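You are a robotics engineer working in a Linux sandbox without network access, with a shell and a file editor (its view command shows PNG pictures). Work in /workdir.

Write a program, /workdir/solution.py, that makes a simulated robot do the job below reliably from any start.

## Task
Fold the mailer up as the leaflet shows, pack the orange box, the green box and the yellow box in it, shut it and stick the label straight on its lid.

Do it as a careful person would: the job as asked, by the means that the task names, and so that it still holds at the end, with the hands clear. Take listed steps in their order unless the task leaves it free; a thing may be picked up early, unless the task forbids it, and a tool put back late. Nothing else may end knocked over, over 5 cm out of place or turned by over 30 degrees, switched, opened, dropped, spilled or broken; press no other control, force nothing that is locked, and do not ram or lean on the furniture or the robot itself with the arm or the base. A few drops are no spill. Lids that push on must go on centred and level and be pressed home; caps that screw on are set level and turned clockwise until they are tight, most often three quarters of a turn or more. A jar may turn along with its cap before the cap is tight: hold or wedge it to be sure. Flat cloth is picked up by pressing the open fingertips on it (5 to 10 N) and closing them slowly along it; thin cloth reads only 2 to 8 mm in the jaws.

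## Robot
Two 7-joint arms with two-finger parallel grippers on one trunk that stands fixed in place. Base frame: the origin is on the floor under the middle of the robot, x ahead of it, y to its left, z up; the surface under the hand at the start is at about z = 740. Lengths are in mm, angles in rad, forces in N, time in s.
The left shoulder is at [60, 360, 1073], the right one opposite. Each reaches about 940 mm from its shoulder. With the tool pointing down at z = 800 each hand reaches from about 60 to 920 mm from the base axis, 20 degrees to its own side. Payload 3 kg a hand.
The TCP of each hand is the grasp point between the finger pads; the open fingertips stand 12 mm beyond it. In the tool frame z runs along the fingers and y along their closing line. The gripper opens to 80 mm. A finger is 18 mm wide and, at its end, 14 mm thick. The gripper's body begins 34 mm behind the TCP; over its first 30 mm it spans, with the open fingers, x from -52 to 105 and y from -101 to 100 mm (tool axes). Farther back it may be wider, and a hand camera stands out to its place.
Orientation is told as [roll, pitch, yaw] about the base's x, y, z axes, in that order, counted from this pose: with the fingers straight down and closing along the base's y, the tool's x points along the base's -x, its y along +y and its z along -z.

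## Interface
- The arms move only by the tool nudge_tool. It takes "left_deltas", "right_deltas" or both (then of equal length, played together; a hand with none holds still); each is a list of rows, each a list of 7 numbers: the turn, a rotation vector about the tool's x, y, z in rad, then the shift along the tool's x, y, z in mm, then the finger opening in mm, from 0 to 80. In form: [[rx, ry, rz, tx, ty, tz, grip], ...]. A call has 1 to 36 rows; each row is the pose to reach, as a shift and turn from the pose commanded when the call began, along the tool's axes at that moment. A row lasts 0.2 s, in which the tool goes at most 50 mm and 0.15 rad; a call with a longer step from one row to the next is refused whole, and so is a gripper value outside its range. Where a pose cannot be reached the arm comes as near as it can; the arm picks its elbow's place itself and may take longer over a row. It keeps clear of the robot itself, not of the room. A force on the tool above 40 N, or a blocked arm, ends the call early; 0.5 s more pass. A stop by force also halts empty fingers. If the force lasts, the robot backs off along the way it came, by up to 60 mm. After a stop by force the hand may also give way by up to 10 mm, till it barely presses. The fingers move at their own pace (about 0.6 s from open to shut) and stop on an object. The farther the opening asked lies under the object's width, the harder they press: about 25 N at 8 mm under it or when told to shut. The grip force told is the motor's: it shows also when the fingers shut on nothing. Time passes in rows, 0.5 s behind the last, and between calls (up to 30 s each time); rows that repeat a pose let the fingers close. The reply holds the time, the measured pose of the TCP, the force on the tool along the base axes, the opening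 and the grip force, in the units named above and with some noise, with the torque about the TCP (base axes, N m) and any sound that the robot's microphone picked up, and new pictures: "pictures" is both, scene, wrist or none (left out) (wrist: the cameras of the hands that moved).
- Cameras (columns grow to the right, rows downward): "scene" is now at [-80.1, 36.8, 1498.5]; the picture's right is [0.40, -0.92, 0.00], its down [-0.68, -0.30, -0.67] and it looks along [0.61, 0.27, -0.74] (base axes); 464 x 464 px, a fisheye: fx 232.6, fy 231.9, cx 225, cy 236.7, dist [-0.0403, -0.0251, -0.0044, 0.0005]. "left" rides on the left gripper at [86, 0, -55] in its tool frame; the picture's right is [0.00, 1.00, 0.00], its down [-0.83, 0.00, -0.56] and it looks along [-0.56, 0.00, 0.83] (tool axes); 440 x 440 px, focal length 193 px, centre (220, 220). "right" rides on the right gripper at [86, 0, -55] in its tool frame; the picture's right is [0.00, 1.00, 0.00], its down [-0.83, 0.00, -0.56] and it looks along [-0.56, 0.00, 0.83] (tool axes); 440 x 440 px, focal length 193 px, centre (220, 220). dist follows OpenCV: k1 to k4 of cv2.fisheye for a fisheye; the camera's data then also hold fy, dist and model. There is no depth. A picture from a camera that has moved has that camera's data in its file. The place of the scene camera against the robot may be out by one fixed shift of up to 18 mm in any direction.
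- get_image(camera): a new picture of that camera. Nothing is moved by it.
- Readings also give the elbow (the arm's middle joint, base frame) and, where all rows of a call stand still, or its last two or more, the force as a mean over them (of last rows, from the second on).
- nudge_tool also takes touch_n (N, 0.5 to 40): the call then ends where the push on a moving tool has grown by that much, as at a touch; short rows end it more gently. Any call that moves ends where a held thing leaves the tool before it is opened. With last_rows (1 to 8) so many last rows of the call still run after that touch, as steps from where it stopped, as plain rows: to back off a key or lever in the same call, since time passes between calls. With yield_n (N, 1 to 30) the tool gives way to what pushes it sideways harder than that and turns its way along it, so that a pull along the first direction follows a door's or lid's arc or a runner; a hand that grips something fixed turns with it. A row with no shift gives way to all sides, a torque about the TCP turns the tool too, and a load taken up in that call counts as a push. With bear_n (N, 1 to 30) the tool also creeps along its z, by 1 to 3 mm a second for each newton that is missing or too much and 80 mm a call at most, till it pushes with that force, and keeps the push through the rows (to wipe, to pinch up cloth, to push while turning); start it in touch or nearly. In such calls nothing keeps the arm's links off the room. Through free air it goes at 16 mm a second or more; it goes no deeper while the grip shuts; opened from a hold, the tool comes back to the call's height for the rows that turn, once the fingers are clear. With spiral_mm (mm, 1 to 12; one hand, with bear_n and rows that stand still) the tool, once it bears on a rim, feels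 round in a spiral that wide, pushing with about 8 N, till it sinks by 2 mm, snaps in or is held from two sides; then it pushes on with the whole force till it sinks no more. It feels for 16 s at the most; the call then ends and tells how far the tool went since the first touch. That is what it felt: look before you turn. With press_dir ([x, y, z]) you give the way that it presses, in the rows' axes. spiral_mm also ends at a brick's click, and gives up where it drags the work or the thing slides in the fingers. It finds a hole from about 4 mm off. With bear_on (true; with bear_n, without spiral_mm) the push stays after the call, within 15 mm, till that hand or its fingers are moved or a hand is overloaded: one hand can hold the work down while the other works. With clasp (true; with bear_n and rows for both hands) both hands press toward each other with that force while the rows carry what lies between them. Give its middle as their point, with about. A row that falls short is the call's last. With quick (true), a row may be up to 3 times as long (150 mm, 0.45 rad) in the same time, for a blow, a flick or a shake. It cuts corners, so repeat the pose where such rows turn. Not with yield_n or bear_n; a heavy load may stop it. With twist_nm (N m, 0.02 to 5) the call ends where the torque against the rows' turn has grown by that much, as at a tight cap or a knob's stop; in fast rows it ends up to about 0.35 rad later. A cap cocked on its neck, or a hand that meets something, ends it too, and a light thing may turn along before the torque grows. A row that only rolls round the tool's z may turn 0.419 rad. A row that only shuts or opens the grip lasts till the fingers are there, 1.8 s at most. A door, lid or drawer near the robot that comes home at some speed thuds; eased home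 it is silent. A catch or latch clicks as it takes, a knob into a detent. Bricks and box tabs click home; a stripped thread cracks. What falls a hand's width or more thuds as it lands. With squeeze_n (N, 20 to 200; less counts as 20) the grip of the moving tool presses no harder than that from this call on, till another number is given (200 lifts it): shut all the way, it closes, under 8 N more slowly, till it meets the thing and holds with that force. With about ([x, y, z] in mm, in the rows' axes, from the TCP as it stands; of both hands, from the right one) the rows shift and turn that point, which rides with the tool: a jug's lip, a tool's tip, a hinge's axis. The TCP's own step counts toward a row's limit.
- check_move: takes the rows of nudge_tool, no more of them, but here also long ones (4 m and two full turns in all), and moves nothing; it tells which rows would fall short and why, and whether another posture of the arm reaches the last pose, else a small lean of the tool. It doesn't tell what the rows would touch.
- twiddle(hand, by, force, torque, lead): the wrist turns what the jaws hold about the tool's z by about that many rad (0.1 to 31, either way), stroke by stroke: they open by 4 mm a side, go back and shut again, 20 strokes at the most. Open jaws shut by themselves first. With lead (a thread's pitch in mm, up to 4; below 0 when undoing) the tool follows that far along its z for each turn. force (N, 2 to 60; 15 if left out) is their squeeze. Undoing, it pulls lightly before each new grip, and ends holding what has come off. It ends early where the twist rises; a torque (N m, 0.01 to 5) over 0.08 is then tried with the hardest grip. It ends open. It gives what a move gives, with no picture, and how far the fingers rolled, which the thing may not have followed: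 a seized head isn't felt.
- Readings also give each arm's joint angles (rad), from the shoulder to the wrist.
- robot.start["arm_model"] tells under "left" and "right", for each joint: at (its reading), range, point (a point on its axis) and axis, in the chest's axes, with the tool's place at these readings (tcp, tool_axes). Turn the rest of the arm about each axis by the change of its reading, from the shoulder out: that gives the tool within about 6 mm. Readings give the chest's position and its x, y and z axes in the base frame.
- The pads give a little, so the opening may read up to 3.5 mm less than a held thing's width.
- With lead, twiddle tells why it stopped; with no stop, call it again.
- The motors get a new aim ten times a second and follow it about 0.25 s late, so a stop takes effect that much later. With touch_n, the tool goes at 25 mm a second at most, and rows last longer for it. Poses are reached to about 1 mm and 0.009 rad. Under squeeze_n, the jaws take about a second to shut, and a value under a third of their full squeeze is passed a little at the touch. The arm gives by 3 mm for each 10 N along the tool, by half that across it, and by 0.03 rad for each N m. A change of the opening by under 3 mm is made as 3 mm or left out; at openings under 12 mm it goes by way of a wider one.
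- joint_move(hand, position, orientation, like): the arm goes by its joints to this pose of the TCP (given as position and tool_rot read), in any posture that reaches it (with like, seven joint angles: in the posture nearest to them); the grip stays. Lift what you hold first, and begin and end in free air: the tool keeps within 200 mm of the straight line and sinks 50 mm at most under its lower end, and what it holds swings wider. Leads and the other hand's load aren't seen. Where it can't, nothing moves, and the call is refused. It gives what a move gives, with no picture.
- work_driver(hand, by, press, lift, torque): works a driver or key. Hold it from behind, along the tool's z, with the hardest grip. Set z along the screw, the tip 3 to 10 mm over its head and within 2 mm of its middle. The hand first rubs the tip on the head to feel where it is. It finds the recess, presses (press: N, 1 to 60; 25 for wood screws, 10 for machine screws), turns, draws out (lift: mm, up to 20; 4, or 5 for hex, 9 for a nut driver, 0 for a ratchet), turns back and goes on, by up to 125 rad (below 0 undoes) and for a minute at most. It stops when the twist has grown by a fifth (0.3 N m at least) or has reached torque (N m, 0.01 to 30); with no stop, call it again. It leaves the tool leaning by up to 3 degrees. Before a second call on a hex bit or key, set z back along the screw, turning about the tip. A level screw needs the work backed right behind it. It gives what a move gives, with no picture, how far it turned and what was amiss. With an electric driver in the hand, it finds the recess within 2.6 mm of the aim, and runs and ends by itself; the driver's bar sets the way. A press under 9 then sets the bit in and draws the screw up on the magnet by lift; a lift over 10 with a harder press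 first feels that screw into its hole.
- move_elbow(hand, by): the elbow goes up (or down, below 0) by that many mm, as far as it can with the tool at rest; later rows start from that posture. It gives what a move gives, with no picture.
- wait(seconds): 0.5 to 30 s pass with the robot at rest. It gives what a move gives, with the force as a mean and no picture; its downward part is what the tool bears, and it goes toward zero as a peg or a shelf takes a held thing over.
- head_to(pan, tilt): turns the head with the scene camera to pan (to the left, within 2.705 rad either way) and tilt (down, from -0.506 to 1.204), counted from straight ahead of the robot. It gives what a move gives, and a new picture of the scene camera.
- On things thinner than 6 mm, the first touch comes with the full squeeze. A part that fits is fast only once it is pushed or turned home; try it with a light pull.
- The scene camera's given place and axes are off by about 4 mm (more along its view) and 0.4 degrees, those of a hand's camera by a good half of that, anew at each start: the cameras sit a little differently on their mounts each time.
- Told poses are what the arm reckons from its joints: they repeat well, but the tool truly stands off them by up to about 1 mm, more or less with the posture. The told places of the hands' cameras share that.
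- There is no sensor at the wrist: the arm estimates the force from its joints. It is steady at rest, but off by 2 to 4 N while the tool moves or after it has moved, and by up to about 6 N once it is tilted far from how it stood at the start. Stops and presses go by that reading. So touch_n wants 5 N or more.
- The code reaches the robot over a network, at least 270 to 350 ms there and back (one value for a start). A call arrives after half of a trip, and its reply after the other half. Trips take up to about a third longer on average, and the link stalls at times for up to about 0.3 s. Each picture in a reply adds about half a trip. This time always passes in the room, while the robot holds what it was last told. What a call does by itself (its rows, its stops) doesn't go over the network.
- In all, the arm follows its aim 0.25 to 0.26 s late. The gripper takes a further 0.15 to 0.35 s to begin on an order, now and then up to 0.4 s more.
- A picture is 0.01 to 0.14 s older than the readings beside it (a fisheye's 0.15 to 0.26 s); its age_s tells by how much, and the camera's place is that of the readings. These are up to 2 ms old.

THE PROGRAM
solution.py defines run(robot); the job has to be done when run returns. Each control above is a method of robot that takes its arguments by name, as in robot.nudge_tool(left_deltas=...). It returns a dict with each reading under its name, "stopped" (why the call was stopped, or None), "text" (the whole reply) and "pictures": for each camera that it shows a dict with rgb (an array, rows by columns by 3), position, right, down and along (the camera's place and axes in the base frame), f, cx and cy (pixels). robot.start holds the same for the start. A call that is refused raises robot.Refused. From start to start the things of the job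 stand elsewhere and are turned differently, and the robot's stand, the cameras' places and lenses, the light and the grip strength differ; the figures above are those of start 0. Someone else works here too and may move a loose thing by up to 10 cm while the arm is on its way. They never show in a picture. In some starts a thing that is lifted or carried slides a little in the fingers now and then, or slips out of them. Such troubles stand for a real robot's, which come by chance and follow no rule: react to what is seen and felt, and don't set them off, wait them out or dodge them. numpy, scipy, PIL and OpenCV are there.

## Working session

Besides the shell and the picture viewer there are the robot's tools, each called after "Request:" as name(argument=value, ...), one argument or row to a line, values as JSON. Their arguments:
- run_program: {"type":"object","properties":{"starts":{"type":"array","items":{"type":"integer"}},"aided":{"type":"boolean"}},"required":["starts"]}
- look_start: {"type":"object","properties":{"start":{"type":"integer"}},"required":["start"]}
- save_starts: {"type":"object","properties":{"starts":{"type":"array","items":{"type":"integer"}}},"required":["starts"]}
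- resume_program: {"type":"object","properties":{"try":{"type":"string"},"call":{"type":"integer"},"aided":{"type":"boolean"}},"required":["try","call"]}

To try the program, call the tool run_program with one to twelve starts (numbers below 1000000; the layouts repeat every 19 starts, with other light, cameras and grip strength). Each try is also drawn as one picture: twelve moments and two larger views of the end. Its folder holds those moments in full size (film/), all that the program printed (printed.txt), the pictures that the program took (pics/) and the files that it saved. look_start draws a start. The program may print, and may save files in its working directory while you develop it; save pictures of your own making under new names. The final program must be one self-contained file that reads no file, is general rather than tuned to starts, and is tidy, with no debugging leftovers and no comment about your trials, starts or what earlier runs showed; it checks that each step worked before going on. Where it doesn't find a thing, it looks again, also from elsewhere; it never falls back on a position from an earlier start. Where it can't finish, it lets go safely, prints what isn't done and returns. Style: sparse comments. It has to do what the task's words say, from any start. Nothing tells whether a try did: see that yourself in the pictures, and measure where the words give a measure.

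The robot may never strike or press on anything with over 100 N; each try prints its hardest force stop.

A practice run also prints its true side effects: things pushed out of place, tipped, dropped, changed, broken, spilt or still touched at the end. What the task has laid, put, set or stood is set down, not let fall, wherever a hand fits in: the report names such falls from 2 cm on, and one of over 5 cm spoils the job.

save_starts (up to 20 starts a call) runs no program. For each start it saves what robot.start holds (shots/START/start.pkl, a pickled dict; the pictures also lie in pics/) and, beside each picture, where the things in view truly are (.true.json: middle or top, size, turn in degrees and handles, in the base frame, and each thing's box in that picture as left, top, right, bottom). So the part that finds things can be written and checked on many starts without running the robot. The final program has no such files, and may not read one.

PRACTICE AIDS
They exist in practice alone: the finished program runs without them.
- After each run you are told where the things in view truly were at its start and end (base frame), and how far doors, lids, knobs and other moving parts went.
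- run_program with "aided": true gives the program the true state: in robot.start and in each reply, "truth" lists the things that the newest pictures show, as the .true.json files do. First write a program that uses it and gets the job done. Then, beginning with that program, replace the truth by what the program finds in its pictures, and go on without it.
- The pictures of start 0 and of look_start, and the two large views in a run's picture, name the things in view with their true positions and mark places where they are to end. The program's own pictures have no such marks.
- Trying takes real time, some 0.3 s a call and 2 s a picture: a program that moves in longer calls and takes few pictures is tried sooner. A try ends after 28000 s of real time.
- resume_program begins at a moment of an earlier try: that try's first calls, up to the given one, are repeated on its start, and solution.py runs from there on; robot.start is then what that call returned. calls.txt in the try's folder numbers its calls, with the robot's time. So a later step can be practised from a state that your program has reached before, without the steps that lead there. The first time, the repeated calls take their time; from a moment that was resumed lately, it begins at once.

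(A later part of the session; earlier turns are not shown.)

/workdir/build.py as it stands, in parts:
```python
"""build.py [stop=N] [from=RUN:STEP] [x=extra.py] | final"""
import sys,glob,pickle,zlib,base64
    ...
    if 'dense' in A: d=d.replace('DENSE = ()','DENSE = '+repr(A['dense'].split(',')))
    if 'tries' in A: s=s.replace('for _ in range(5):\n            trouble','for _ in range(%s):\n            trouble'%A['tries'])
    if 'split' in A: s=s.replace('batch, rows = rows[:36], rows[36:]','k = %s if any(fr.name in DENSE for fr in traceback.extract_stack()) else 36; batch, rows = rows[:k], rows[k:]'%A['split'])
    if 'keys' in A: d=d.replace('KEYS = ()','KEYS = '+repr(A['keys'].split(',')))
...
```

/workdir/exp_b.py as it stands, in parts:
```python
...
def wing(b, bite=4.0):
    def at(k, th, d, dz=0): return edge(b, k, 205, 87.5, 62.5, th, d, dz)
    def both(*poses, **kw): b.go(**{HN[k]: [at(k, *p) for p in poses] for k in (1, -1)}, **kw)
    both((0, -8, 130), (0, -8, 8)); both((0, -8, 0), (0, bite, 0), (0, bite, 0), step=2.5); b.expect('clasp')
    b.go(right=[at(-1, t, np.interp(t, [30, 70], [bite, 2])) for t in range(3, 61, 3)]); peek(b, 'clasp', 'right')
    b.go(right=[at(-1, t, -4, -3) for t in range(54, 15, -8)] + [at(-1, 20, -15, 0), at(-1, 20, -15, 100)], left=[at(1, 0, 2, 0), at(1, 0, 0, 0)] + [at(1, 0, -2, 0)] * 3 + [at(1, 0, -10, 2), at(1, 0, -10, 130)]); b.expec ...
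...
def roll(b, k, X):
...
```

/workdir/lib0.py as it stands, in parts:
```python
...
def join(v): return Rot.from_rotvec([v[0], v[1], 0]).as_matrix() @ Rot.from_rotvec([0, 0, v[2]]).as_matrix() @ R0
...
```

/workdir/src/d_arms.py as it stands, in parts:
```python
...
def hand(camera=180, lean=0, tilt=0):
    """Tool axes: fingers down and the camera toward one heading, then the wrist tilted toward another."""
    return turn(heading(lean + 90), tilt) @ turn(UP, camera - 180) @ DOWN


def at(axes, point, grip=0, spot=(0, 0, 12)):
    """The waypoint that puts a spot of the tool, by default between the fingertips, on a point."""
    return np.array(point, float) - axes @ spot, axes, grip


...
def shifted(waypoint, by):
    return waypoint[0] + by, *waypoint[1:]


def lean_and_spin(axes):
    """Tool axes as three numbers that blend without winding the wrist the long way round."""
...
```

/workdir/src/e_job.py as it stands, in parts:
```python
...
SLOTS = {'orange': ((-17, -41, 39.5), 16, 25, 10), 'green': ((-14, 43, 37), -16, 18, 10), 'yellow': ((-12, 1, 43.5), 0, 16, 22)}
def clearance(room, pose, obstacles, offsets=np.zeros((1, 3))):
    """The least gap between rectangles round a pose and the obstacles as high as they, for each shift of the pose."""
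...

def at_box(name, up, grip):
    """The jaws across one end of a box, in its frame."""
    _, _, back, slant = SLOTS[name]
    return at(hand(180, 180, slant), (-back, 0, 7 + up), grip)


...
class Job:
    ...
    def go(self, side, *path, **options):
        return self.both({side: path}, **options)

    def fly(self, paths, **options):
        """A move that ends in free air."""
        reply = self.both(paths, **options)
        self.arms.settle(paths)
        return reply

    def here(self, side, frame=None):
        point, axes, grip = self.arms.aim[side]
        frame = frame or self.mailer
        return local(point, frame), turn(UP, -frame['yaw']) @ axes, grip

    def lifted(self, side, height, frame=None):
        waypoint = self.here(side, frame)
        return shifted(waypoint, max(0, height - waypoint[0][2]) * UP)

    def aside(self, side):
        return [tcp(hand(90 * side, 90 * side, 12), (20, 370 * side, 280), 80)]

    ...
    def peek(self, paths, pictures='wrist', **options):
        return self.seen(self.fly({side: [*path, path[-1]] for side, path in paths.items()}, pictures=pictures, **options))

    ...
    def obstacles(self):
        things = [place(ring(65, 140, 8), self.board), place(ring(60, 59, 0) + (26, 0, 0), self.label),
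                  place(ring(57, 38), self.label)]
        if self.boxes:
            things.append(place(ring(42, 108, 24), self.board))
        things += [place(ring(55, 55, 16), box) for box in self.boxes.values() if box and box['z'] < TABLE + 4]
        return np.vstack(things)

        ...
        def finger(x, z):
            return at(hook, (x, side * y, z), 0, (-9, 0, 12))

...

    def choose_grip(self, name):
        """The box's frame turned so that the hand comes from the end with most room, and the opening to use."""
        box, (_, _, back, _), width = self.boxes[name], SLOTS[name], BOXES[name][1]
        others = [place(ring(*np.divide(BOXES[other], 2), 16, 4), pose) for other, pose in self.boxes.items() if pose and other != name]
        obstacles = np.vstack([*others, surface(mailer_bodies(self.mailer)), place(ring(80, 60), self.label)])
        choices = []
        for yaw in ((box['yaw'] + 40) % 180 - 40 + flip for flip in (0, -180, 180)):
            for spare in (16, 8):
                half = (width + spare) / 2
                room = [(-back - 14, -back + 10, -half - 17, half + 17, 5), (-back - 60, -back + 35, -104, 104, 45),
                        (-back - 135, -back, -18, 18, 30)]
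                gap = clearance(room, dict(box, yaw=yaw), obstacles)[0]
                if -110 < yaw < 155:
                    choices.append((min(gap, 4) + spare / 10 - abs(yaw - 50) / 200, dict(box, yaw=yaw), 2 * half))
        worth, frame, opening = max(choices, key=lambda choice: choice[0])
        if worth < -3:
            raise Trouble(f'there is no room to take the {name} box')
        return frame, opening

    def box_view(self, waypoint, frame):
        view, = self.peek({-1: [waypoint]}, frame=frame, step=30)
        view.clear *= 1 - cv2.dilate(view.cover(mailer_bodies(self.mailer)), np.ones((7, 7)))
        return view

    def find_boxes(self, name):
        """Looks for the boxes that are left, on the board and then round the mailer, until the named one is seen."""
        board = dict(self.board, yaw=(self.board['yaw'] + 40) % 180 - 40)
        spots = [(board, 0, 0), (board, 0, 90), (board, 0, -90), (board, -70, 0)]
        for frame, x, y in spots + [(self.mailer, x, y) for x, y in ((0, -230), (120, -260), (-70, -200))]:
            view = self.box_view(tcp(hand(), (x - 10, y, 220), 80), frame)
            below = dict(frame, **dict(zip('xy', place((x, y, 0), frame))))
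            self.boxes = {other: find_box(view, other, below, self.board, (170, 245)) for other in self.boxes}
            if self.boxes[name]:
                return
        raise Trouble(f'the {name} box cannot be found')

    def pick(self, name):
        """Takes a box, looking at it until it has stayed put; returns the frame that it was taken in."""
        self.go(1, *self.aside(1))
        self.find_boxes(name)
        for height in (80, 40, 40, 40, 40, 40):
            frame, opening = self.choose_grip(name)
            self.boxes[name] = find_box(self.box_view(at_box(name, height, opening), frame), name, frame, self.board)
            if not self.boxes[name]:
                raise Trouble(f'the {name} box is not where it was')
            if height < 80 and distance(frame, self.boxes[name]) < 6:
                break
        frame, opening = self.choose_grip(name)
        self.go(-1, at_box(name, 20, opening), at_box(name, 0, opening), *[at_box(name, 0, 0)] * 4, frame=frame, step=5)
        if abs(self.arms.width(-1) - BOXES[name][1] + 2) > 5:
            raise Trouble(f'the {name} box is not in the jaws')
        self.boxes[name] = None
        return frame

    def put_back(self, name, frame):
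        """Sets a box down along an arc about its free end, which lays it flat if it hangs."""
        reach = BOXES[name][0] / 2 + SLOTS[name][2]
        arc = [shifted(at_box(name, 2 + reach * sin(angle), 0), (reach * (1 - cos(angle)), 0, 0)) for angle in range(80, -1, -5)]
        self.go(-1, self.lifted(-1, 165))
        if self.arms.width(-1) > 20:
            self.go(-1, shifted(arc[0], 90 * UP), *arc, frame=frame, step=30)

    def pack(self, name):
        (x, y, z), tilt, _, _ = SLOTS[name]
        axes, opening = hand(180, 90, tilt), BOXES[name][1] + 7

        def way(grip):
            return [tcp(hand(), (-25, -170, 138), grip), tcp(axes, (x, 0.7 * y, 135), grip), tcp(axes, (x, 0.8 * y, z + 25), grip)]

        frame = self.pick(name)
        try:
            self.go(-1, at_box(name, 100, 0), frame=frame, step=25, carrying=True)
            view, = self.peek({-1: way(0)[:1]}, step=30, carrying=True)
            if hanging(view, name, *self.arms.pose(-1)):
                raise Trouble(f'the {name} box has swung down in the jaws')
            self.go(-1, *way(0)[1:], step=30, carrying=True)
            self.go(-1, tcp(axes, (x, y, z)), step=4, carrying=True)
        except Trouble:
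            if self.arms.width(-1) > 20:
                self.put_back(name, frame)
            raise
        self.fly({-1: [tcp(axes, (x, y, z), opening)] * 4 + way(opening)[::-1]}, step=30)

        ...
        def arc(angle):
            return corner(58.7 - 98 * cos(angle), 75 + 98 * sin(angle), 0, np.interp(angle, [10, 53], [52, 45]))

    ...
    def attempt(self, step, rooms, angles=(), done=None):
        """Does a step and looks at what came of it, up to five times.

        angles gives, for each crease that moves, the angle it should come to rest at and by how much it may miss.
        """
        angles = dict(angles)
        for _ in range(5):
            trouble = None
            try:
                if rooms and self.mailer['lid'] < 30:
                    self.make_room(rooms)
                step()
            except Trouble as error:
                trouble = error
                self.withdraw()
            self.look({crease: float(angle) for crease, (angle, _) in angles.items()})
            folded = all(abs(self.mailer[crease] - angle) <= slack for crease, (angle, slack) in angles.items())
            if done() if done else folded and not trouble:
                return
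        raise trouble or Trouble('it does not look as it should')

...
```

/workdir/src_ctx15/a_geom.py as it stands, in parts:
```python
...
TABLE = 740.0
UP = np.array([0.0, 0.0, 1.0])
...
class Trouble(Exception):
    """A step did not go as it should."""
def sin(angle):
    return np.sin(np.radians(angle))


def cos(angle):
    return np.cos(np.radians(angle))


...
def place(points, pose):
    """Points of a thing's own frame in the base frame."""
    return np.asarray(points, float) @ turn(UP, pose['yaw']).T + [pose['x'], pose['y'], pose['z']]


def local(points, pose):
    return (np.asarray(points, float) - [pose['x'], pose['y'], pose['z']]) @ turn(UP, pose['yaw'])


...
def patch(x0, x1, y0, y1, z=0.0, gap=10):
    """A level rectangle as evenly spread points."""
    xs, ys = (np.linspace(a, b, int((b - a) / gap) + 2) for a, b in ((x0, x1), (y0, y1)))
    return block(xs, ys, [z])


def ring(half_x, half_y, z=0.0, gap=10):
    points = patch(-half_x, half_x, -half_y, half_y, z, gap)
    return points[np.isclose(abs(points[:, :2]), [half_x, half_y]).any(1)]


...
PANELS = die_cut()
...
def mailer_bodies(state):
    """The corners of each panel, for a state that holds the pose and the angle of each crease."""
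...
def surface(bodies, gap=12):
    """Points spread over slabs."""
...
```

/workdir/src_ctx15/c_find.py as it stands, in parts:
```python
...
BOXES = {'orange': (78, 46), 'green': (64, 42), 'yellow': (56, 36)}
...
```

```bash
cd /workdir && python3 - <<'E'
s=open('src/e_job.py').read()
a=s.index("    def choose_grip(self, name):")
b=s.index("    def box_view(self, waypoint, frame):")
s=s[:a]+'''    def around(self, name, boxes):
        """Points of the things that may be in the way of a hand at a box."""
        others = [place(patch(-length / 2, length / 2, -width / 2, width / 2, 16, 5), boxes[other])
                  for other, (length, width) in BOXES.items() if other != name and boxes.get(other)]
        return np.vstack([*others, surface(mailer_bodies(self.mailer)), place(ring(80, 60), self.label)])

    def best_grip(self, name, boxes):
        """The end of a box with most room for the hand: its worth, the box's frame turned that way, and the opening."""
        box, obstacles, back, choices = boxes[name], self.around(name, boxes), SLOTS[name][2], []
        for yaw in (handy(box['yaw']) + flip for flip in (0, -180, 180)):
            for spare in (16, 8):
                half = (BOXES[name][1] + spare) / 2
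                room = [(-back - 14, -back + 10, -half - 17, half + 17, 5), (-back - 60, -back + 35, -104, 104, 45),
                        (-back - 135, -back, -18, 18, 30)]
                gap = clearance(room, dict(box, yaw=yaw), obstacles)[0]
                if -110 < yaw < 155:
                    choices.append((min(gap, 4) + spare / 10 - abs(yaw - 50) / 200, dict(box, yaw=yaw), 2 * half))
        return max(choices, key=lambda choice: choice[0])

    def choose_grip(self, name):
        worth, frame, opening = self.best_grip(name, self.boxes)
        if worth < -3:
            raise Trouble(f'there is no room to take the {name} box')
        return frame, opening

    def pushes(self, name, other):
        """Ways to push a box along or across itself, each with its worth for taking the named box."""
        box = self.boxes[other]
        obstacles = np.vstack([self.around(other, self.boxes), place(ring(65, 140, 8), self.board)])
        for across in (0, 1):
            frame = dict(box, z=TABLE, yaw=handy(box['yaw'] + 90 * across))
            length, width = np.roll(BOXES[other], across) / 2
            for by in (-55, -40, -28, -16, 16, 28, 40, 55):
                start, goal = -np.sign(by) * (length + 16), place((by, 0, 0), frame)
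                room = [(start - 12, start + 12, -17, 17, 12),
                        (by - length + 2, by + length - 2, 2 - width, width - 2, box['z'] - TABLE + 4),
                        (start + min(by, 0) - 110, start + max(by, 0) + 56, -104, 104, 50)]
                gap = min(clearance(room, frame, obstacles)[0], local(goal, self.table)[0] - 50)
                if box['z'] > TABLE + 4:
                    gap = min(gap, *((45, 120) - abs(local(goal, self.board)[:2])) / 8)
                worth = self.best_grip(name, {**self.boxes, other: dict(box, x=goal[0], y=goal[1])})[0]
                yield worth + 3 * min(gap, 0) - abs(by) / 30, frame, start, by

    def free_box(self, name):
        """Pushes boxes apart while the named one lies too close to another for a finger."""
        for _ in range(3):
            self.find_boxes(name)
            now = self.best_grip(name, self.boxes)[0]
            if now > 1:
                return
            pushes = [push for other, box in self.boxes.items() if box for push in self.pushes(name, other)]
            worth, frame, start, by = max(pushes, key=lambda push: push[0])
            if worth < now and now > -3:
                return
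            end = start + by + 7 * np.sign(by)
            self.fly({-1: [at(hand(), (start, 0, z)) for z in (130, 50, 40)]}, frame=frame)
            self.go(-1, *[at(hand(), (x, 0, 11)) for x in (start, end, end - 4 * np.sign(by))], frame=frame, step=5)
            self.fly({-1: [self.lifted(-1, 150)]})
        self.find_boxes(name)

'''+s[b:]
s=s.replace("""        self.go(1, *self.aside(1))
        self.find_boxes(name)
""","""        self.go(1, *self.aside(1))
        self.free_box(name)
""")
s=s.replace("""        board = dict(self.board, yaw=(self.board['yaw'] + 40) % 180 - 40)
""","""        board = dict(self.board, yaw=handy(self.board['yaw']))
""")
s=s.replace('''def at_box(name, up, grip):''','''def handy(yaw):
    """Of a heading and its opposite, the one that suits the right wrist."""
    return (yaw + 40) % 180 - 40


def at_box(name, up, grip):''')
s=s.replace("up to five times","up to seven times").replace("for _ in range(5):\n            trouble","for _ in range(7):\n            trouble")
open('src/e_job.py','w').write(s)
b=open('build.py').read().replace("'for _ in range(5):\\n            trouble'","'for _ in range(7):\\n            trouble'")
open('build.py','w').write(b)
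E
grep -n "range(7)" build.py src/e_job.py | cut -c1-120
cat > t_push.py <<'E'
import glob,time
exec(''.join(open(f).read() for f in sorted(glob.glob('/workdir/src/*.py'))))
def job(mailer,board,boxes):
    j=Job.__new__(Job); j.mailer=dict(dict.fromkeys(list(PANELS)[1:],90.0),x=mailer[0],y=mailer[1],z=TABLE,yaw=0.0)
    j.mailer.update({'lid':0,'tuck':0,('wing',1):0,('wing',-1):0})
    j.board=dict(x=board[0],y=board[1],z=TABLE,yaw=board[2]); j.table=dict(x=mailer[2],y=0,z=TABLE,yaw=0); j.label=dict(x=600,y=400,z=815,yaw=0)
    j.boxes={n:dict(x=b[0],y=b[1],yaw=b[2],z=b[3] if len(b)>3 else 748.) for n,b in boxes.items()}
    return j
if __name__=='__main__':
  for j,name in ((job((485,-66,340),(589,-376,85),dict(orange=(646.7,-370,91),green=(589.3,-377,81.5),yellow=(505.5,-370,88))),'orange'),
               (job((429,-48,330),(523,-375,112),dict(green=(507,-390,65),yellow=(445,-405,114))),'green')):
    t=time.time(); print(j.best_grip(name,j.boxes))
    P=[(p,o) for o in j.boxes for p in j.pushes(name,o)]; P.sort(key=lambda p:-p[0][0])
    for p,o in P[:4]: print(o,round(p[0],1),p[1]['yaw'],p[2],p[3])
    print(time.time()-t)
E
python3 t_push.py
```

```text
build.py:9:    if 'tries' in A: s=s.replace('for _ in range(7):\n            trouble','for _ in range(%s):\n            
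src/e_job.py:859:        for _ in range(7):
(np.float64(-4.572217936189424), {'x': 646.7, 'y': -370, 'yaw': 91, 'z': 748.0}, 54.0)
orange 4.4 91 -55.0 16
green 4.4 81.5 48.0 -16
orange 4.1 91 55.0 -40
green 4.1 81.5 -48.0 40
1.3849687576293945
(np.float64(-3.2322536516673086), {'x': 507, 'y': -390, 'yaw': 65, 'z': 748.0}, 50.0)
green 4.6 -25 -37.0 28
green 4.3 65 -48.0 28
green 4.2 -25 -37.0 40
green 3.9 65 -48.0 16
0.5917243957519531
```

```bash
cd /workdir && python3 build.py from=125_start116:11 stop=14 && cat > t_push2.py <<'E'
from t_push import *
from multiprocessing import Pool
def one(seed):
    r=np.random.default_rng(seed)
    while True:
        byaw=r.uniform(20,130); B=dict(x=r.uniform(480,680),y=r.uniform(-450,-330),z=748.,yaw=byaw)
        names=list(BOXES); name=r.choice(names[:2]); sg=r.choice([-1,1]); boxes={}
        for i,n in enumerate(names):
            if i<names.index(name): continue
            p=place((0,sg*84*(i-1),0),B); boxes[n]=[p[0],p[1],byaw+r.uniform(-4,4),748.]
        a=r.uniform(0,360); d=r.uniform(20,100); b=boxes[name]; b[0]+=d*cos(a); b[1]+=d*sin(a); b[2]+=r.normal(0,25)
        l=abs(local((b[0],b[1],0),B)[:2])
        if not (l<(65,140)).all(): b[3]=740.
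        j=job((485,-66,340),(B['x'],B['y'],byaw),boxes); L,W=BOXES[name]
        if clearance([(-L/2,L/2,-W/2,W/2,5 if b[3]<744 else 12)],j.boxes[name],np.vstack([j.around(name,j.boxes),place(ring(65,140,8),j.board)]))[0]<0: continue
        now=j.best_grip(name,j.boxes)[0]
        if now<=1: break
    out=[round(now,1)]
    for _ in range(3):
        P=[(p,o) for o in j.boxes for p in j.pushes(name,o)]; (w,f,st,by),o=max(P,key=lambda p:p[0][0])
        g=place((by,0,0),f); j.boxes[o].update(x=g[0],y=g[1]); now=j.best_grip(name,j.boxes)[0]; out.append((o[0],round(w,1),by,round(now,1)))
        if now>1: break
    return out
if __name__=='__main__':
    R=Pool(8).map(one,range(120)); print(np.bincount([len(o)-1 for o in R]))
    for o in R:
        if len(o)>2 or o[1][1]<1: print(o)
E
python3 t_push2.py | sed 's/np.float64//g'
```

```text
resume 125_start116 call 196 pack the orange box
[  0 111   0   9]
[(-17.7), ('g', (-18.3), -16, (-17.7)), ('g', (-18.3), -16, (-17.7)), ('g', (-18.3), 16, (-17.7))]
[(-12.0), ('y', (-12.6), -16, (-12.0)), ('y', (-12.6), -16, (-12.0)), ('y', (-12.6), 16, (-12.0))]
[(-44.1), ('g', (-44.7), -16, (-44.1)), ('g', (-44.7), -16, (-44.1)), ('g', (-44.7), 16, (-44.1))]
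[(-1.5), ('y', (-2.3), 16, (-1.7)), ('y', (-2.2), 16, (-1.7)), ('g', 3.8, -55, 5.6)]
[(-1.0), ('y', (-1.6), -16, (-1.0)), ('y', (-1.6), -16, (-1.0)), ('y', (-1.6), 16, (-1.0))]
[(-7.6), ('y', (-1.7), -40, 5.5)]
[(-4.9), ('g', (-5.4), -16, (-4.9)), ('g', (-5.4), -16, (-4.9)), ('g', (-5.4), 16, (-4.9))]
[(-3.2), ('g', (-3.8), -16, (-3.2)), ('g', (-3.8), -16, (-3.2)), ('g', (-3.8), 16, (-3.2))]
[(-20.5), ('g', (-21.0), 16, (-20.5)), ('g', (-21.0), 16, (-20.5)), ('g', (-21.0), 16, (-20.5))]
[(-3.5), ('g', (-4.1), -16, (-3.5)), ('g', (-4.1), -16, (-3.5)), ('g', (-4.1), 16, (-3.5))]
```

Request:
resume_program(
  try="125_start116",
  call=209,
  aided=true,
)

```text
start 116: the program ran to its end; ended at 862 s after 32 calls; force stops 1, the hardest at 40 N; side effects: none; picture: runs/126_start116/film.png
truly, at the start (base frame, mm): mailer middle [455.0, -37.0, 741.0], turned -91.0 degrees; orange box middle [673.0, -384.0, 756.0], turned 88.0 degrees; mailer inside top [459.0, -37.0, 743.0], turned -91.0 degrees; green box middle [590.0, -376.0, 756.0], turned 81.0 degrees; yellow box middle [506.0, -368.0, 756.0], turned 87.0 degrees; label middle [618.0, 248.0, 815.0], turned -61.0 degrees; mailer left outer wall middle [457.0, 98.0, 741.0], turned to 0.0 degrees (shut 90.0, open 0.0); mailer left back ear middle [554.0, 84.0, 741.0], turned to 0.0 degrees (shut 90.0, open 0.0); mailer left wall top middle [458.0, 138.0, 741.0], turned to 0.0 degrees (shut 90.0, open 0.0); mailer right inner wall middle [452.0, -251.0, 741.0], turned to 0.0 degrees (shut 90.0, open 0.0); mailer back wall middle [553.0, -39.0, 741.0], turned to -0.0 degrees (shut 90.0, open 0.0); mailer left inner wall middle [458.0, 177.0, 741.0], turned to 0.0 degrees (shut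 90.0, open 0.0); mailer left front ear middle [360.0, 87.0, 741.0], turned to -0.0 degrees (shut 90.0, open 0.0); service kit board middle [589.0, -376.0, 744.0], turned 85.0 degrees; mailer front wall middle [357.0, -36.0, 741.0], turned to 0.0 degrees (shut 90.0, open 0.0); mailer right wall top middle [453.0, -212.0, 741.0], turned to 0.0 degrees (shut 90.0, open 0.0)
truly, at the end (base frame, mm): mailer middle [634.0, -69.0, 835.0], turned -90.0 degrees; orange box middle [647.0, -375.0, 756.0], turned 92.0 degrees; mailer inside top [630.0, -69.0, 837.0], turned -90.0 degrees; green box middle [588.0, -392.0, 756.0], turned 81.0 degrees; yellow box middle [506.0, -371.0, 756.0], turned 88.0 degrees; label middle [618.0, 248.0, 815.0], turned -61.0 degrees; mailer right outer wall middle [605.0, -168.0, 811.0], turned to 89.6 degrees (shut 90.0, open 0.0); mailer right lid wing middle [486.0, -183.0, 806.0], turned to -3.0 degrees (shut 90.0, open 0.0); mailer left lid wing middle [485.0, 45.0, 807.0], turned to -5.6 degrees (shut 90.0, open 0.0); mailer left outer wall middle [605.0, 29.0, 811.0], turned to 89.6 degrees (shut 90.0, open 0.0); label feeder middle [641.0, 260.0, 777.0], turned -61.0 degrees; mailer back wall middle [566.0, -69.0, 859.0], turned to 89.4 degrees (shut 90.0, open 0.0); service kit board middle [589.0, -378.0, 744.0], turned 86.0 degrees; mailer lid middle [487.0, -69.0, 805.0], turned to -7.7 degrees (shut 90.0, open 0.0); mailer tuck flap middle [407.0, -69.0, 758.0], turned to -1.9 degrees (shut 90.0, open 0.0)
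truly, parts that move: mailer left outer wall turns from 90 (shut) to 0 (open) degrees: 0 at the start, -0.1 to 90.4 on the way, 89.6 at the end; mailer left back ear turns from 90 (shut) to 0 (open) degrees: 0 at the start, -19.3 to 143.3 on the way, 89.6 at the end; mailer left wall top turns from 90 (shut) to 0 (open) degrees: 0 at the start, -0.9 to 92.2 on the way, 91.8 at the end; mailer right inner wall turns from 90 (shut) to 0 (open) degrees: 0 at the start, 0 to 133.3 on the way, 85.5 at the end; mailer back wall turns from 90 (shut) to 0 (open) degrees: -0 at the start, -0 to 144.5 on the way, 89.4 at the end; mailer left inner wall turns from 90 (shut) to 0 (open) degrees: 0 at the start, 0 to 133.5 on the way, 87.6 at the end; mailer left front ear turns from 90 (shut) to 0 (open) degrees: -0 at the start, -40.5 to 148.1 on the way, 89.6 at the end; mailer front wall turns from 90 (shut) to 0 (open) degrees: 0 at the start, 0 to 151.5 on the way, 90 at the end
Stopped in 11 pack the orange box: the mailer cannot be made out
```

```bash
cd /workdir && cut -c1-190 runs/126_start116/log.txt
```

```text
197 t=732 overview:806  l[8] e=0.8,-0.2,0.3 w=79.6 r[8] e=0.5,0.4,0.4 w=79.6 
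   NOT SEEN span None true (485.0,-66.0,0.0) F=90 B=90 lFE=90 lO=90 lT=87 lI=93 rW=-3
   SEEN (485.9,-68.2,-0.2) true (485.0,-66.0,0.0) tilt 0 ov=0.96 F=90/90 B=90/90 lFE=83/90 lBE=83/? lW=3/1 lO=89/90 lT=61/87 lI=105/93 rFE=87/? rBE=84/? rW=-5/-3 rO=94/? rT=79/? rI=109/? cpu
== 11 pack the orange box call 197
   ROOM pack now 22 best (485.4,-65.0,0.0) 22
198 t=736 pick:1263  l[2] e=-0.6,0.3,0.2 w=79.6 
199 t=740 box_view:1245  r[14] e=-0.9,-1.1,-0.1 w=79.6 
   BOX orange (645.8,-370.5,92.6) true ([646.0, -372.0, 756.0], 92.0, 0)
   BOX green (589.8,-376.7,81.3) true ([590.0, -378.0, 756.0], 82.0, 0)
   BOX yellow (505.5,-369.9,87.5) true ([506.0, -371.0, 756.0], 88.0, 0)
200 t=744 free_box:1239  r[6] e=-0.6,-0.5,0.4 w=0.0 
201 t=747 free_box:1240  r[12] e=0.3,-0.0,-0.2 w=0.0 
202 t=748 free_box:1241  r[3] e=0.3,0.8,0.3 w=0.0 
203 t=750 box_view:1245  r[4] e=-0.5,0.6,0.1 w=79.6 
   BOX orange (645.7,-370.8,92.6) true ([646.0, -372.0, 756.0], 92.0, 0)
   BOX green (588.2,-390.7,79.7) true ([588.0, -392.0, 756.0], 81.0, 0)
   BOX yellow (505.4,-370.3,87.5) true ([506.0, -371.0, 756.0], 88.0, 0)
204 t=757 box_view:1245  r[25] e=-0.3,-0.7,-0.0 w=53.6 
   BOX orange (646.2,-371.8,91.8) true ([646.0, -372.0, 756.0], 92.0, 0)
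205 t=758 box_view:1245  r[3] e=-0.1,-0.3,0.1 w=61.6 
   BOX orange (646.2,-371.5,92.5) true ([646.0, -372.0, 756.0], 92.0, 0)
206 t=763 pick:1273  r[13] e=0.1,0.8,-0.7 w=45.2 g=39 
207 t=764 pack:1296  r[4] e=-0.2,0.3,-0.0 w=45.2 g=39 
208 t=768 pack:1297  r[13] e=-0.4,-0.4,-0.4 w=45.2 g=39 
   SWING orange False
209 t=771 pack:1300  r[8] e=1.0,4.4,17.3 w=45.2 g=39 rF=2,-0,5 STOP stopped in row 8 (right hand): the force on the tool passed its limit at 40 N (the reading
210 t=772 put_back:1283  r[2] e=-0.4,-1.2,-2.2 w=45.2 g=39 
211 t=779 put_back:1285  r[31] e=0.7,-2.1,0.8 w=45.2 g=39 
   WITHDRAW stopped in row 8 (right hand): the force on the tool passed  attempt:1455 <lambda>:1489 pack:1300 go:728 both:725 move:570
212 t=783 withdraw:790  r[13] e=-0.8,0.4,0.1 w=59.2 
213 t=789 overview:806  l[28] e=-0.5,-0.4,-0.4 w=79.6 r[28] e=0.0,1.1,-1.0 w=80.0 
   NOT SEEN span None true (379.0,20.0,-2.0) B=90 lid=30 lO=90 lT=91 lI=88 rW=-3
   NOT SEEN span (250, 350) true (379.0,20.0,-2.0) B=90 lid=30 lO=90 lT=91 lI=88 rW=-3
214 t=793 overview:806  l[5] e=0.1,-0.1,-0.2 w=79.6 r[5] e=0.8,-1.0,0.5 w=80.0 
   NOT SEEN span None true (379.0,20.0,-2.0) F=90 B=90 lid=30 lO=90 lT=91 lI=88 rW=-3 rT=95
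   SEEN (378.2,19.8,-1.6) true (379.0,20.0,-2.0) tilt 0 ov=0.91 F=92/90 B=107/90 lid=4/30 tuck=9/-1 lFE=84/? lBE=86/? lW=-9/-1 lO=91/90 lT=60/91 lI=105/88 rFE=85/? rBE=82/? rW=-10/-3 rO=90/?
   PACKED orange False (array([ 280., -387.,   16.]), 94.0, 0)
   ROOM pack now -32 best (485.4,-65.0,0.0) 22
215 t=802 drag:909  l[9] e=-0.2,-0.1,0.3 w=36.4 r[9] e=0.2,0.2,-0.3 w=80.0 
216 t=806 drag:910  l[10] e=0.0,-0.6,1.0 w=0.0 lF=-2,0,4 
217 t=811 drag:911  l[19] e=0.1,0.5,0.4 w=0.0 
218 t=813 drag:914  l[3] e=0.3,0.2,1.1 w=14.0 
219 t=816 drag:915  l[10] e=0.2,0.2,0.3 w=30.0 
220 t=818 drag:916  l[8] e=0.4,0.9,-0.1 w=30.0 
221 t=821 overview:806  l[7] e=-0.0,0.3,-0.4 w=80.0 r[7] e=0.9,-0.5,0.2 w=80.0 
   NOT SEEN span None true (634.0,-69.0,0.0) B=89 lid=-8 lW=-6 lO=90 rW=-3 rO=90
   NOT SEEN span (250, 350) true (634.0,-69.0,0.0) B=89 lid=-8 lW=-6 lO=90 rW=-3 rO=90
222 t=824 overview:806  l[5] e=-0.8,-0.7,-0.3 w=80.0 r[5] e=-0.0,-1.0,-0.2 w=80.0 
   NOT SEEN span None true (634.0,-69.0,0.0) B=89 lid=-8 lW=-6 lO=90 rW=-3 rO=90
   NOT SEEN span (250, 350) true (634.0,-69.0,0.0) B=89 lid=-8 lW=-6 lO=90 rW=-3 rO=90
223 t=833 overview:806  l[5] e=0.1,0.1,0.2 w=80.0 r[5] e=-0.1,0.4,-0.1 w=80.0 
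224 t=836 overview:809  r[4] e=0.8,1.4,0.4 w=80.0 
225 t=839 unwind:584  rq=0.0,-0.2,-0.2,2.4,0.2,1.0,-1.9 
   NOT SEEN span None true (634.0,-69.0,0.0) B=89 lid=-8 lW=-6 lO=90 rW=-3 rO=90
   NOT SEEN span (250, 350) true (634.0,-69.0,0.0) B=89 lid=-8 lW=-6 lO=90 rW=-3 rO=90
   WITHDRAW the mailer cannot be made out attempt:1454 make_room:899 look:823
226 t=849 overview:806  l[6] e=-0.1,0.1,0.1 w=80.0 r[6] e=0.4,0.1,0.1 w=80.0 
   NOT SEEN span None true (634.0,-69.0,0.0) B=89 lid=-8 lW=-6 lO=90 rW=-3 rO=90
   NOT SEEN span (250, 350) true (634.0,-69.0,0.0) B=89 lid=-8 lW=-6 lO=90 rW=-3 rO=90
227 t=852 overview:806  l[5] e=-0.2,0.3,0.3 w=80.0 r[5] e=-0.0,-0.2,0.0 w=80.0 
   NOT SEEN span None true (634.0,-69.0,0.0) B=89 lid=-8 lW=-6 lO=90 rW=-3 rO=90
   NOT SEEN span (250, 350) true (634.0,-69.0,0.0) B=89 lid=-8 lW=-6 lO=90 rW=-3 rO=90
228 t=861 overview:806  l[5] e=0.4,-0.7,0.2 w=80.0 r[5] e=0.3,1.0,-0.8 w=80.0 
   NOT SEEN span None true (634.0,-69.0,0.0) B=89 lid=-8 lW=-6 lO=90 rW=-3 rO=90
   NOT SEEN span (250, 350) true (634.0,-69.0,0.0) B=89 lid=-8 lW=-6 lO=90 rW=-3 rO=90
   WITHDRAW the mailer cannot be made out run:1632 <lambda>:1505 pack:1489 attempt:1459 look:823
FAILED pack the orange box the mailer cannot be made out
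```

```bash
cd /workdir && python3 - <<'E'
s=open('src/e_job.py').read()
def rep(a,b):
    global s
    assert s.count(a)==1,(a,s.count(a)); s=s.replace(a,b)
rep('''    def choose_grip(self, name):
        worth, frame, opening = self.best_grip(name, self.boxes)
        if worth < -3:
            raise Trouble(f'there is no room to take the {name} box')
        return frame, opening
''','''    def choose_grip(self, name):
        """The frame and the opening for taking a box; a hand that has to turn far does so above the lid."""
        worth, frame, opening = self.best_grip(name, self.boxes)
        if worth < -3:
            raise Trouble(f'there is no room to take the {name} box')
        if abs(lean_and_spin(self.here(-1, frame)[1])[2]) > 0.7:
            self.fly({-1: [self.lifted(-1, 220, frame), at_box(name, 200, opening)]}, frame=frame)
        return frame, opening
''')
rep("            if worth < now and now > -3:\n","            if worth < now:\n")
rep("for z in (130, 50, 40)]}","for z in (210, 50, 40)]}")
rep("self.fly({-1: [self.lifted(-1, 150)]})","self.fly({-1: [self.lifted(-1, 220)]})")
rep("for box in self.boxes.values() if box and box['z'] < TABLE + 4]","for box in self.boxes.values() if box]")
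rep('''        self.go(-1, self.lifted(-1, 165))
        if self.arms.width(-1) > 20:
            self.go(-1, shifted(arc[0], 90 * UP), *arc, frame=frame, step=30)
''','''        self.go(-1, self.lifted(-1, 220))
        if self.arms.width(-1) > 20:
            self.go(-1, shifted(arc[0], 140 * UP), *arc, frame=frame, step=30)
''')
rep('''            view, = self.peek({-1: way(0)[:1]}, step=30, carrying=True)
''','''            if frame['yaw'] < 10:
                # The camera points toward the mailer and has to pass over its wing.
                self.go(-1, self.lifted(-1, 230), shifted(way(0)[0], 90 * UP), step=30, carrying=True)
            view, = self.peek({-1: way(0)[:1]}, step=30, carrying=True)
''')
open('src/e_job.py','w').write(s)
E
python3 build.py from=125_start116:11 stop=14
```

```text
resume 125_start116 call 196 pack the orange box
```

Request:
resume_program(
  try="125_start116",
  call=209,
  aided=true,
)

```text
start 116: the program ran to its end; ended at 926 s after 61 calls; force stops 0; side effects: none; picture: runs/127_start116/film.png
truly, at the start (base frame, mm): mailer middle [455.0, -37.0, 741.0], turned -91.0 degrees; orange box middle [673.0, -384.0, 756.0], turned 88.0 degrees; mailer inside top [459.0, -37.0, 743.0], turned -91.0 degrees; green box middle [590.0, -376.0, 756.0], turned 81.0 degrees; yellow box middle [506.0, -368.0, 756.0], turned 87.0 degrees; label middle [618.0, 248.0, 815.0], turned -61.0 degrees; mailer left outer wall middle [457.0, 98.0, 741.0], turned to 0.0 degrees (shut 90.0, open 0.0); mailer left back ear middle [554.0, 84.0, 741.0], turned to 0.0 degrees (shut 90.0, open 0.0); mailer left wall top middle [458.0, 138.0, 741.0], turned to 0.0 degrees (shut 90.0, open 0.0); mailer right inner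 wall middle [452.0, -251.0, 741.0], turned to 0.0 degrees (shut 90.0, open 0.0); mailer back wall middle [553.0, -39.0, 741.0], turned to -0.0 degrees (shut 90.0, open 0.0); mailer left inner wall middle [458.0, 177.0, 741.0], turned to 0.0 degrees (shut 90.0, open 0.0); mailer left front ear middle [360.0, 87.0, 741.0], turned to -0.0 degrees (shut 90.0, open 0.0); service kit board middle [589.0, -376.0, 744.0], turned 85.0 degrees; mailer front wall middle [357.0, -36.0, 741.0], turned to 0.0 degrees (shut 90.0, open 0.0); mailer right wall top middle [453.0, -212.0, 741.0], turned to 0.0 degrees (shut 90.0, open 0.0)
truly, at the end (base frame, mm): mailer middle [482.0, -64.0, 741.0], turned -91.0 degrees; orange box middle [488.0, -110.0, 751.0], turned 176.0 degrees; mailer inside top [486.0, -64.0, 743.0], turned -91.0 degrees; green box middle [485.0, -14.0, 751.0], turned 2.0 degrees; yellow box middle [479.0, -63.0, 751.0], turned -1.0 degrees; label middle [618.0, 248.0, 815.0], turned -61.0 degrees; mailer right lid wing middle [537.0, -179.0, 874.0], turned to 3.2 degrees (shut 90.0, open 0.0); mailer left lid wing middle [543.0, 49.0, 875.0], turned to 0.9 degrees (shut 90.0, open 0.0); mailer tuck flap middle [539.0, -65.0, 967.0], turned to -0.7 degrees (shut 90.0, open 0.0); mailer left wall top middle [484.0, 31.0, 815.0], turned to 86.6 degrees (shut 90.0, open 0.0); mailer right wall top middle [480.0, -159.0, 815.0], turned to 81.8 degrees (shut 90.0, open 0.0); mailer lid middle [541.0, -65.0, 874.0], turned to 1.2 degrees (shut 90.0, open 0.0); mailer left outer wall middle [484.0, 35.0, 778.0], turned to 89.6 degrees (shut 90.0, open 0.0); mailer right outer wall middle [480.0, -162.0, 778.0], turned to 89.7 degrees (shut 90.0, open 0.0); mailer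 left inner wall middle [484.0, 28.0, 779.0], turned to 92.8 degrees (shut 90.0, open 0.0); mailer right inner wall middle [480.0, -155.0, 779.0], turned to 97.6 degrees (shut 90.0, open 0.0)
truly, parts that move: mailer left outer wall turns from 90 (shut) to 0 (open) degrees: 0 at the start, 0 to 89.6 on the way, 89.6 at the end; mailer left back ear turns from 90 (shut) to 0 (open) degrees: 0 at the start, 0 to 0 on the way, 0 at the end; mailer left wall top turns from 90 (shut) to 0 (open) degrees: 0 at the start, 0 to 86.7 on the way, 86.6 at the end; mailer right inner wall turns from 90 (shut) to 0 (open) degrees: 0 at the start, 0 to 97.6 on the way, 97.6 at the end; mailer back wall turns from 90 (shut) to 0 (open) degrees: -0 at the start, -0 to 90.5 on the way, 90.5 at the end; mailer left inner wall turns from 90 (shut) to 0 (open) degrees: 0 at the start, 0 to 92.8 on the way, 92.8 at the end; mailer left front ear turns from 90 (shut) to 0 (open) degrees: -0 at the start, -0 to 89.6 on the way, 89.6 at the end; mailer front wall turns from 90 (shut) to 0 (open) degrees: 0 at the start, 0 to 90 on the way, 90 at the end
stopped before fold the tuck flap
```

```bash
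cd /workdir && grep -v "BOX\|ROOM" runs/127_start116/log.txt | cut -c1-130 | head -32; python3 build.py from=125_start123:12 stop=14
```

```text
197 t=732 overview:806  l[8] e=0.8,-0.2,0.3 w=79.6 r[8] e=0.5,0.4,0.4 w=79.6 
   NOT SEEN span None true (485.0,-66.0,0.0) F=90 B=90 lFE=90 lO=90 lT=87 lI=93 rW=-3
   SEEN (485.7,-68.2,-0.3) true (485.0,-66.0,0.0) tilt 0 ov=0.95 F=90/90 B=90/90 lFE=83/90 lBE=83/? lW=3/1 lO=89/90 lT=61/87 lI=10
== 11 pack the orange box call 197
198 t=736 pick:1266  l[2] e=-0.6,-0.2,0.7 w=79.6 
199 t=740 box_view:1248  r[14] e=-1.1,-1.3,0.4 w=79.6 
200 t=743 free_box:1242  r[7] e=0.4,0.3,-0.3 w=0.0 
201 t=747 free_box:1243  r[12] e=-0.8,-0.4,0.1 w=0.0 
202 t=749 free_box:1244  r[5] e=-0.5,0.9,0.5 w=0.0 
203 t=751 box_view:1248  r[4] e=-0.1,-0.4,-0.6 w=79.6 
204 t=757 choose_grip:1209  r[25] e=-0.2,-0.5,0.3 w=61.6 
205 t=759 box_view:1248  r[6] e=0.6,-0.1,-0.2 w=61.6 
206 t=761 box_view:1248  r[3] e=-0.0,0.7,0.1 w=61.6 
207 t=764 pick:1276  r[13] e=5.6,-1.7,10.5 w=61.6 STOP stopped in row 9 (right hand): the arm was blocked (forearm on something ou
   WITHDRAW stopped in row 9 (right hand): the arm was blocked (forearm  attempt:1461 <lambda>:1495 pack:1297 pick:1276 go:728 bot
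208 t=768 withdraw:790  r[13] e=0.3,0.1,-1.0 w=75.6 
209 t=775 overview:806  l[28] e=-0.5,-0.2,0.4 w=79.6 r[28] e=0.4,-0.2,0.3 w=79.6 
   SEEN (485.3,-65.8,0.3) true (485.0,-66.0,0.0) tilt 0 ov=0.93 F=92/? B=90/? lFE=84/? lBE=83/? lO=91/90 lT=60/87 lI=105/93 rFE=87
   PACKED orange False (array([ 159., -290.,   16.]), 93.0, 0)
210 t=779 pick:1266  l[4] e=1.3,-0.9,-0.2 w=79.6 
211 t=781 box_view:1248  r[6] e=-0.7,-0.6,-0.7 w=79.6 
212 t=788 choose_grip:1209  r[25] e=-0.1,0.2,0.1 w=61.6 
213 t=790 box_view:1248  r[6] e=0.1,-1.1,0.2 w=61.6 
214 t=791 box_view:1248  r[3] e=0.2,-0.5,0.6 w=61.6 
215 t=796 pick:1276  r[13] e=-0.3,0.3,-1.1 w=45.2 g=39 
216 t=797 pack:1299  r[4] e=-0.1,-0.0,-5.4 w=0.0 STOP stopped in row 4 (right hand): the held thing left the tool; the commanded p
   WITHDRAW stopped in row 4 (right hand): the held thing left the tool; attempt:1461 <lambda>:1495 pack:1299 go:728 both:725 move
217 t=801 withdraw:790  r[13] e=-0.3,-0.2,0.5 w=0.0 
218 t=808 overview:806  l[26] e=0.1,0.8,-0.1 w=79.6 r[26] e=-0.1,0.2,-0.1 w=80.0 
219 t=810 overview:809  r[4] e=-0.8,-0.5,-0.1 w=80.0 
220 t=812 unwind:584  rq=0.0,-0.2,-0.2,2.4,0.2,1.0,-1.9 
   SEEN (481.6,-63.2,-1.1) true (482.0,-64.0,-1.0) tilt 0 ov=0.93 F=92/? B=90/? lFE=84/? lBE=84/? lO=91/90 lT=60/87 lI=105/93 rFE=
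resume 125_start123 call 225 pack the green box
```

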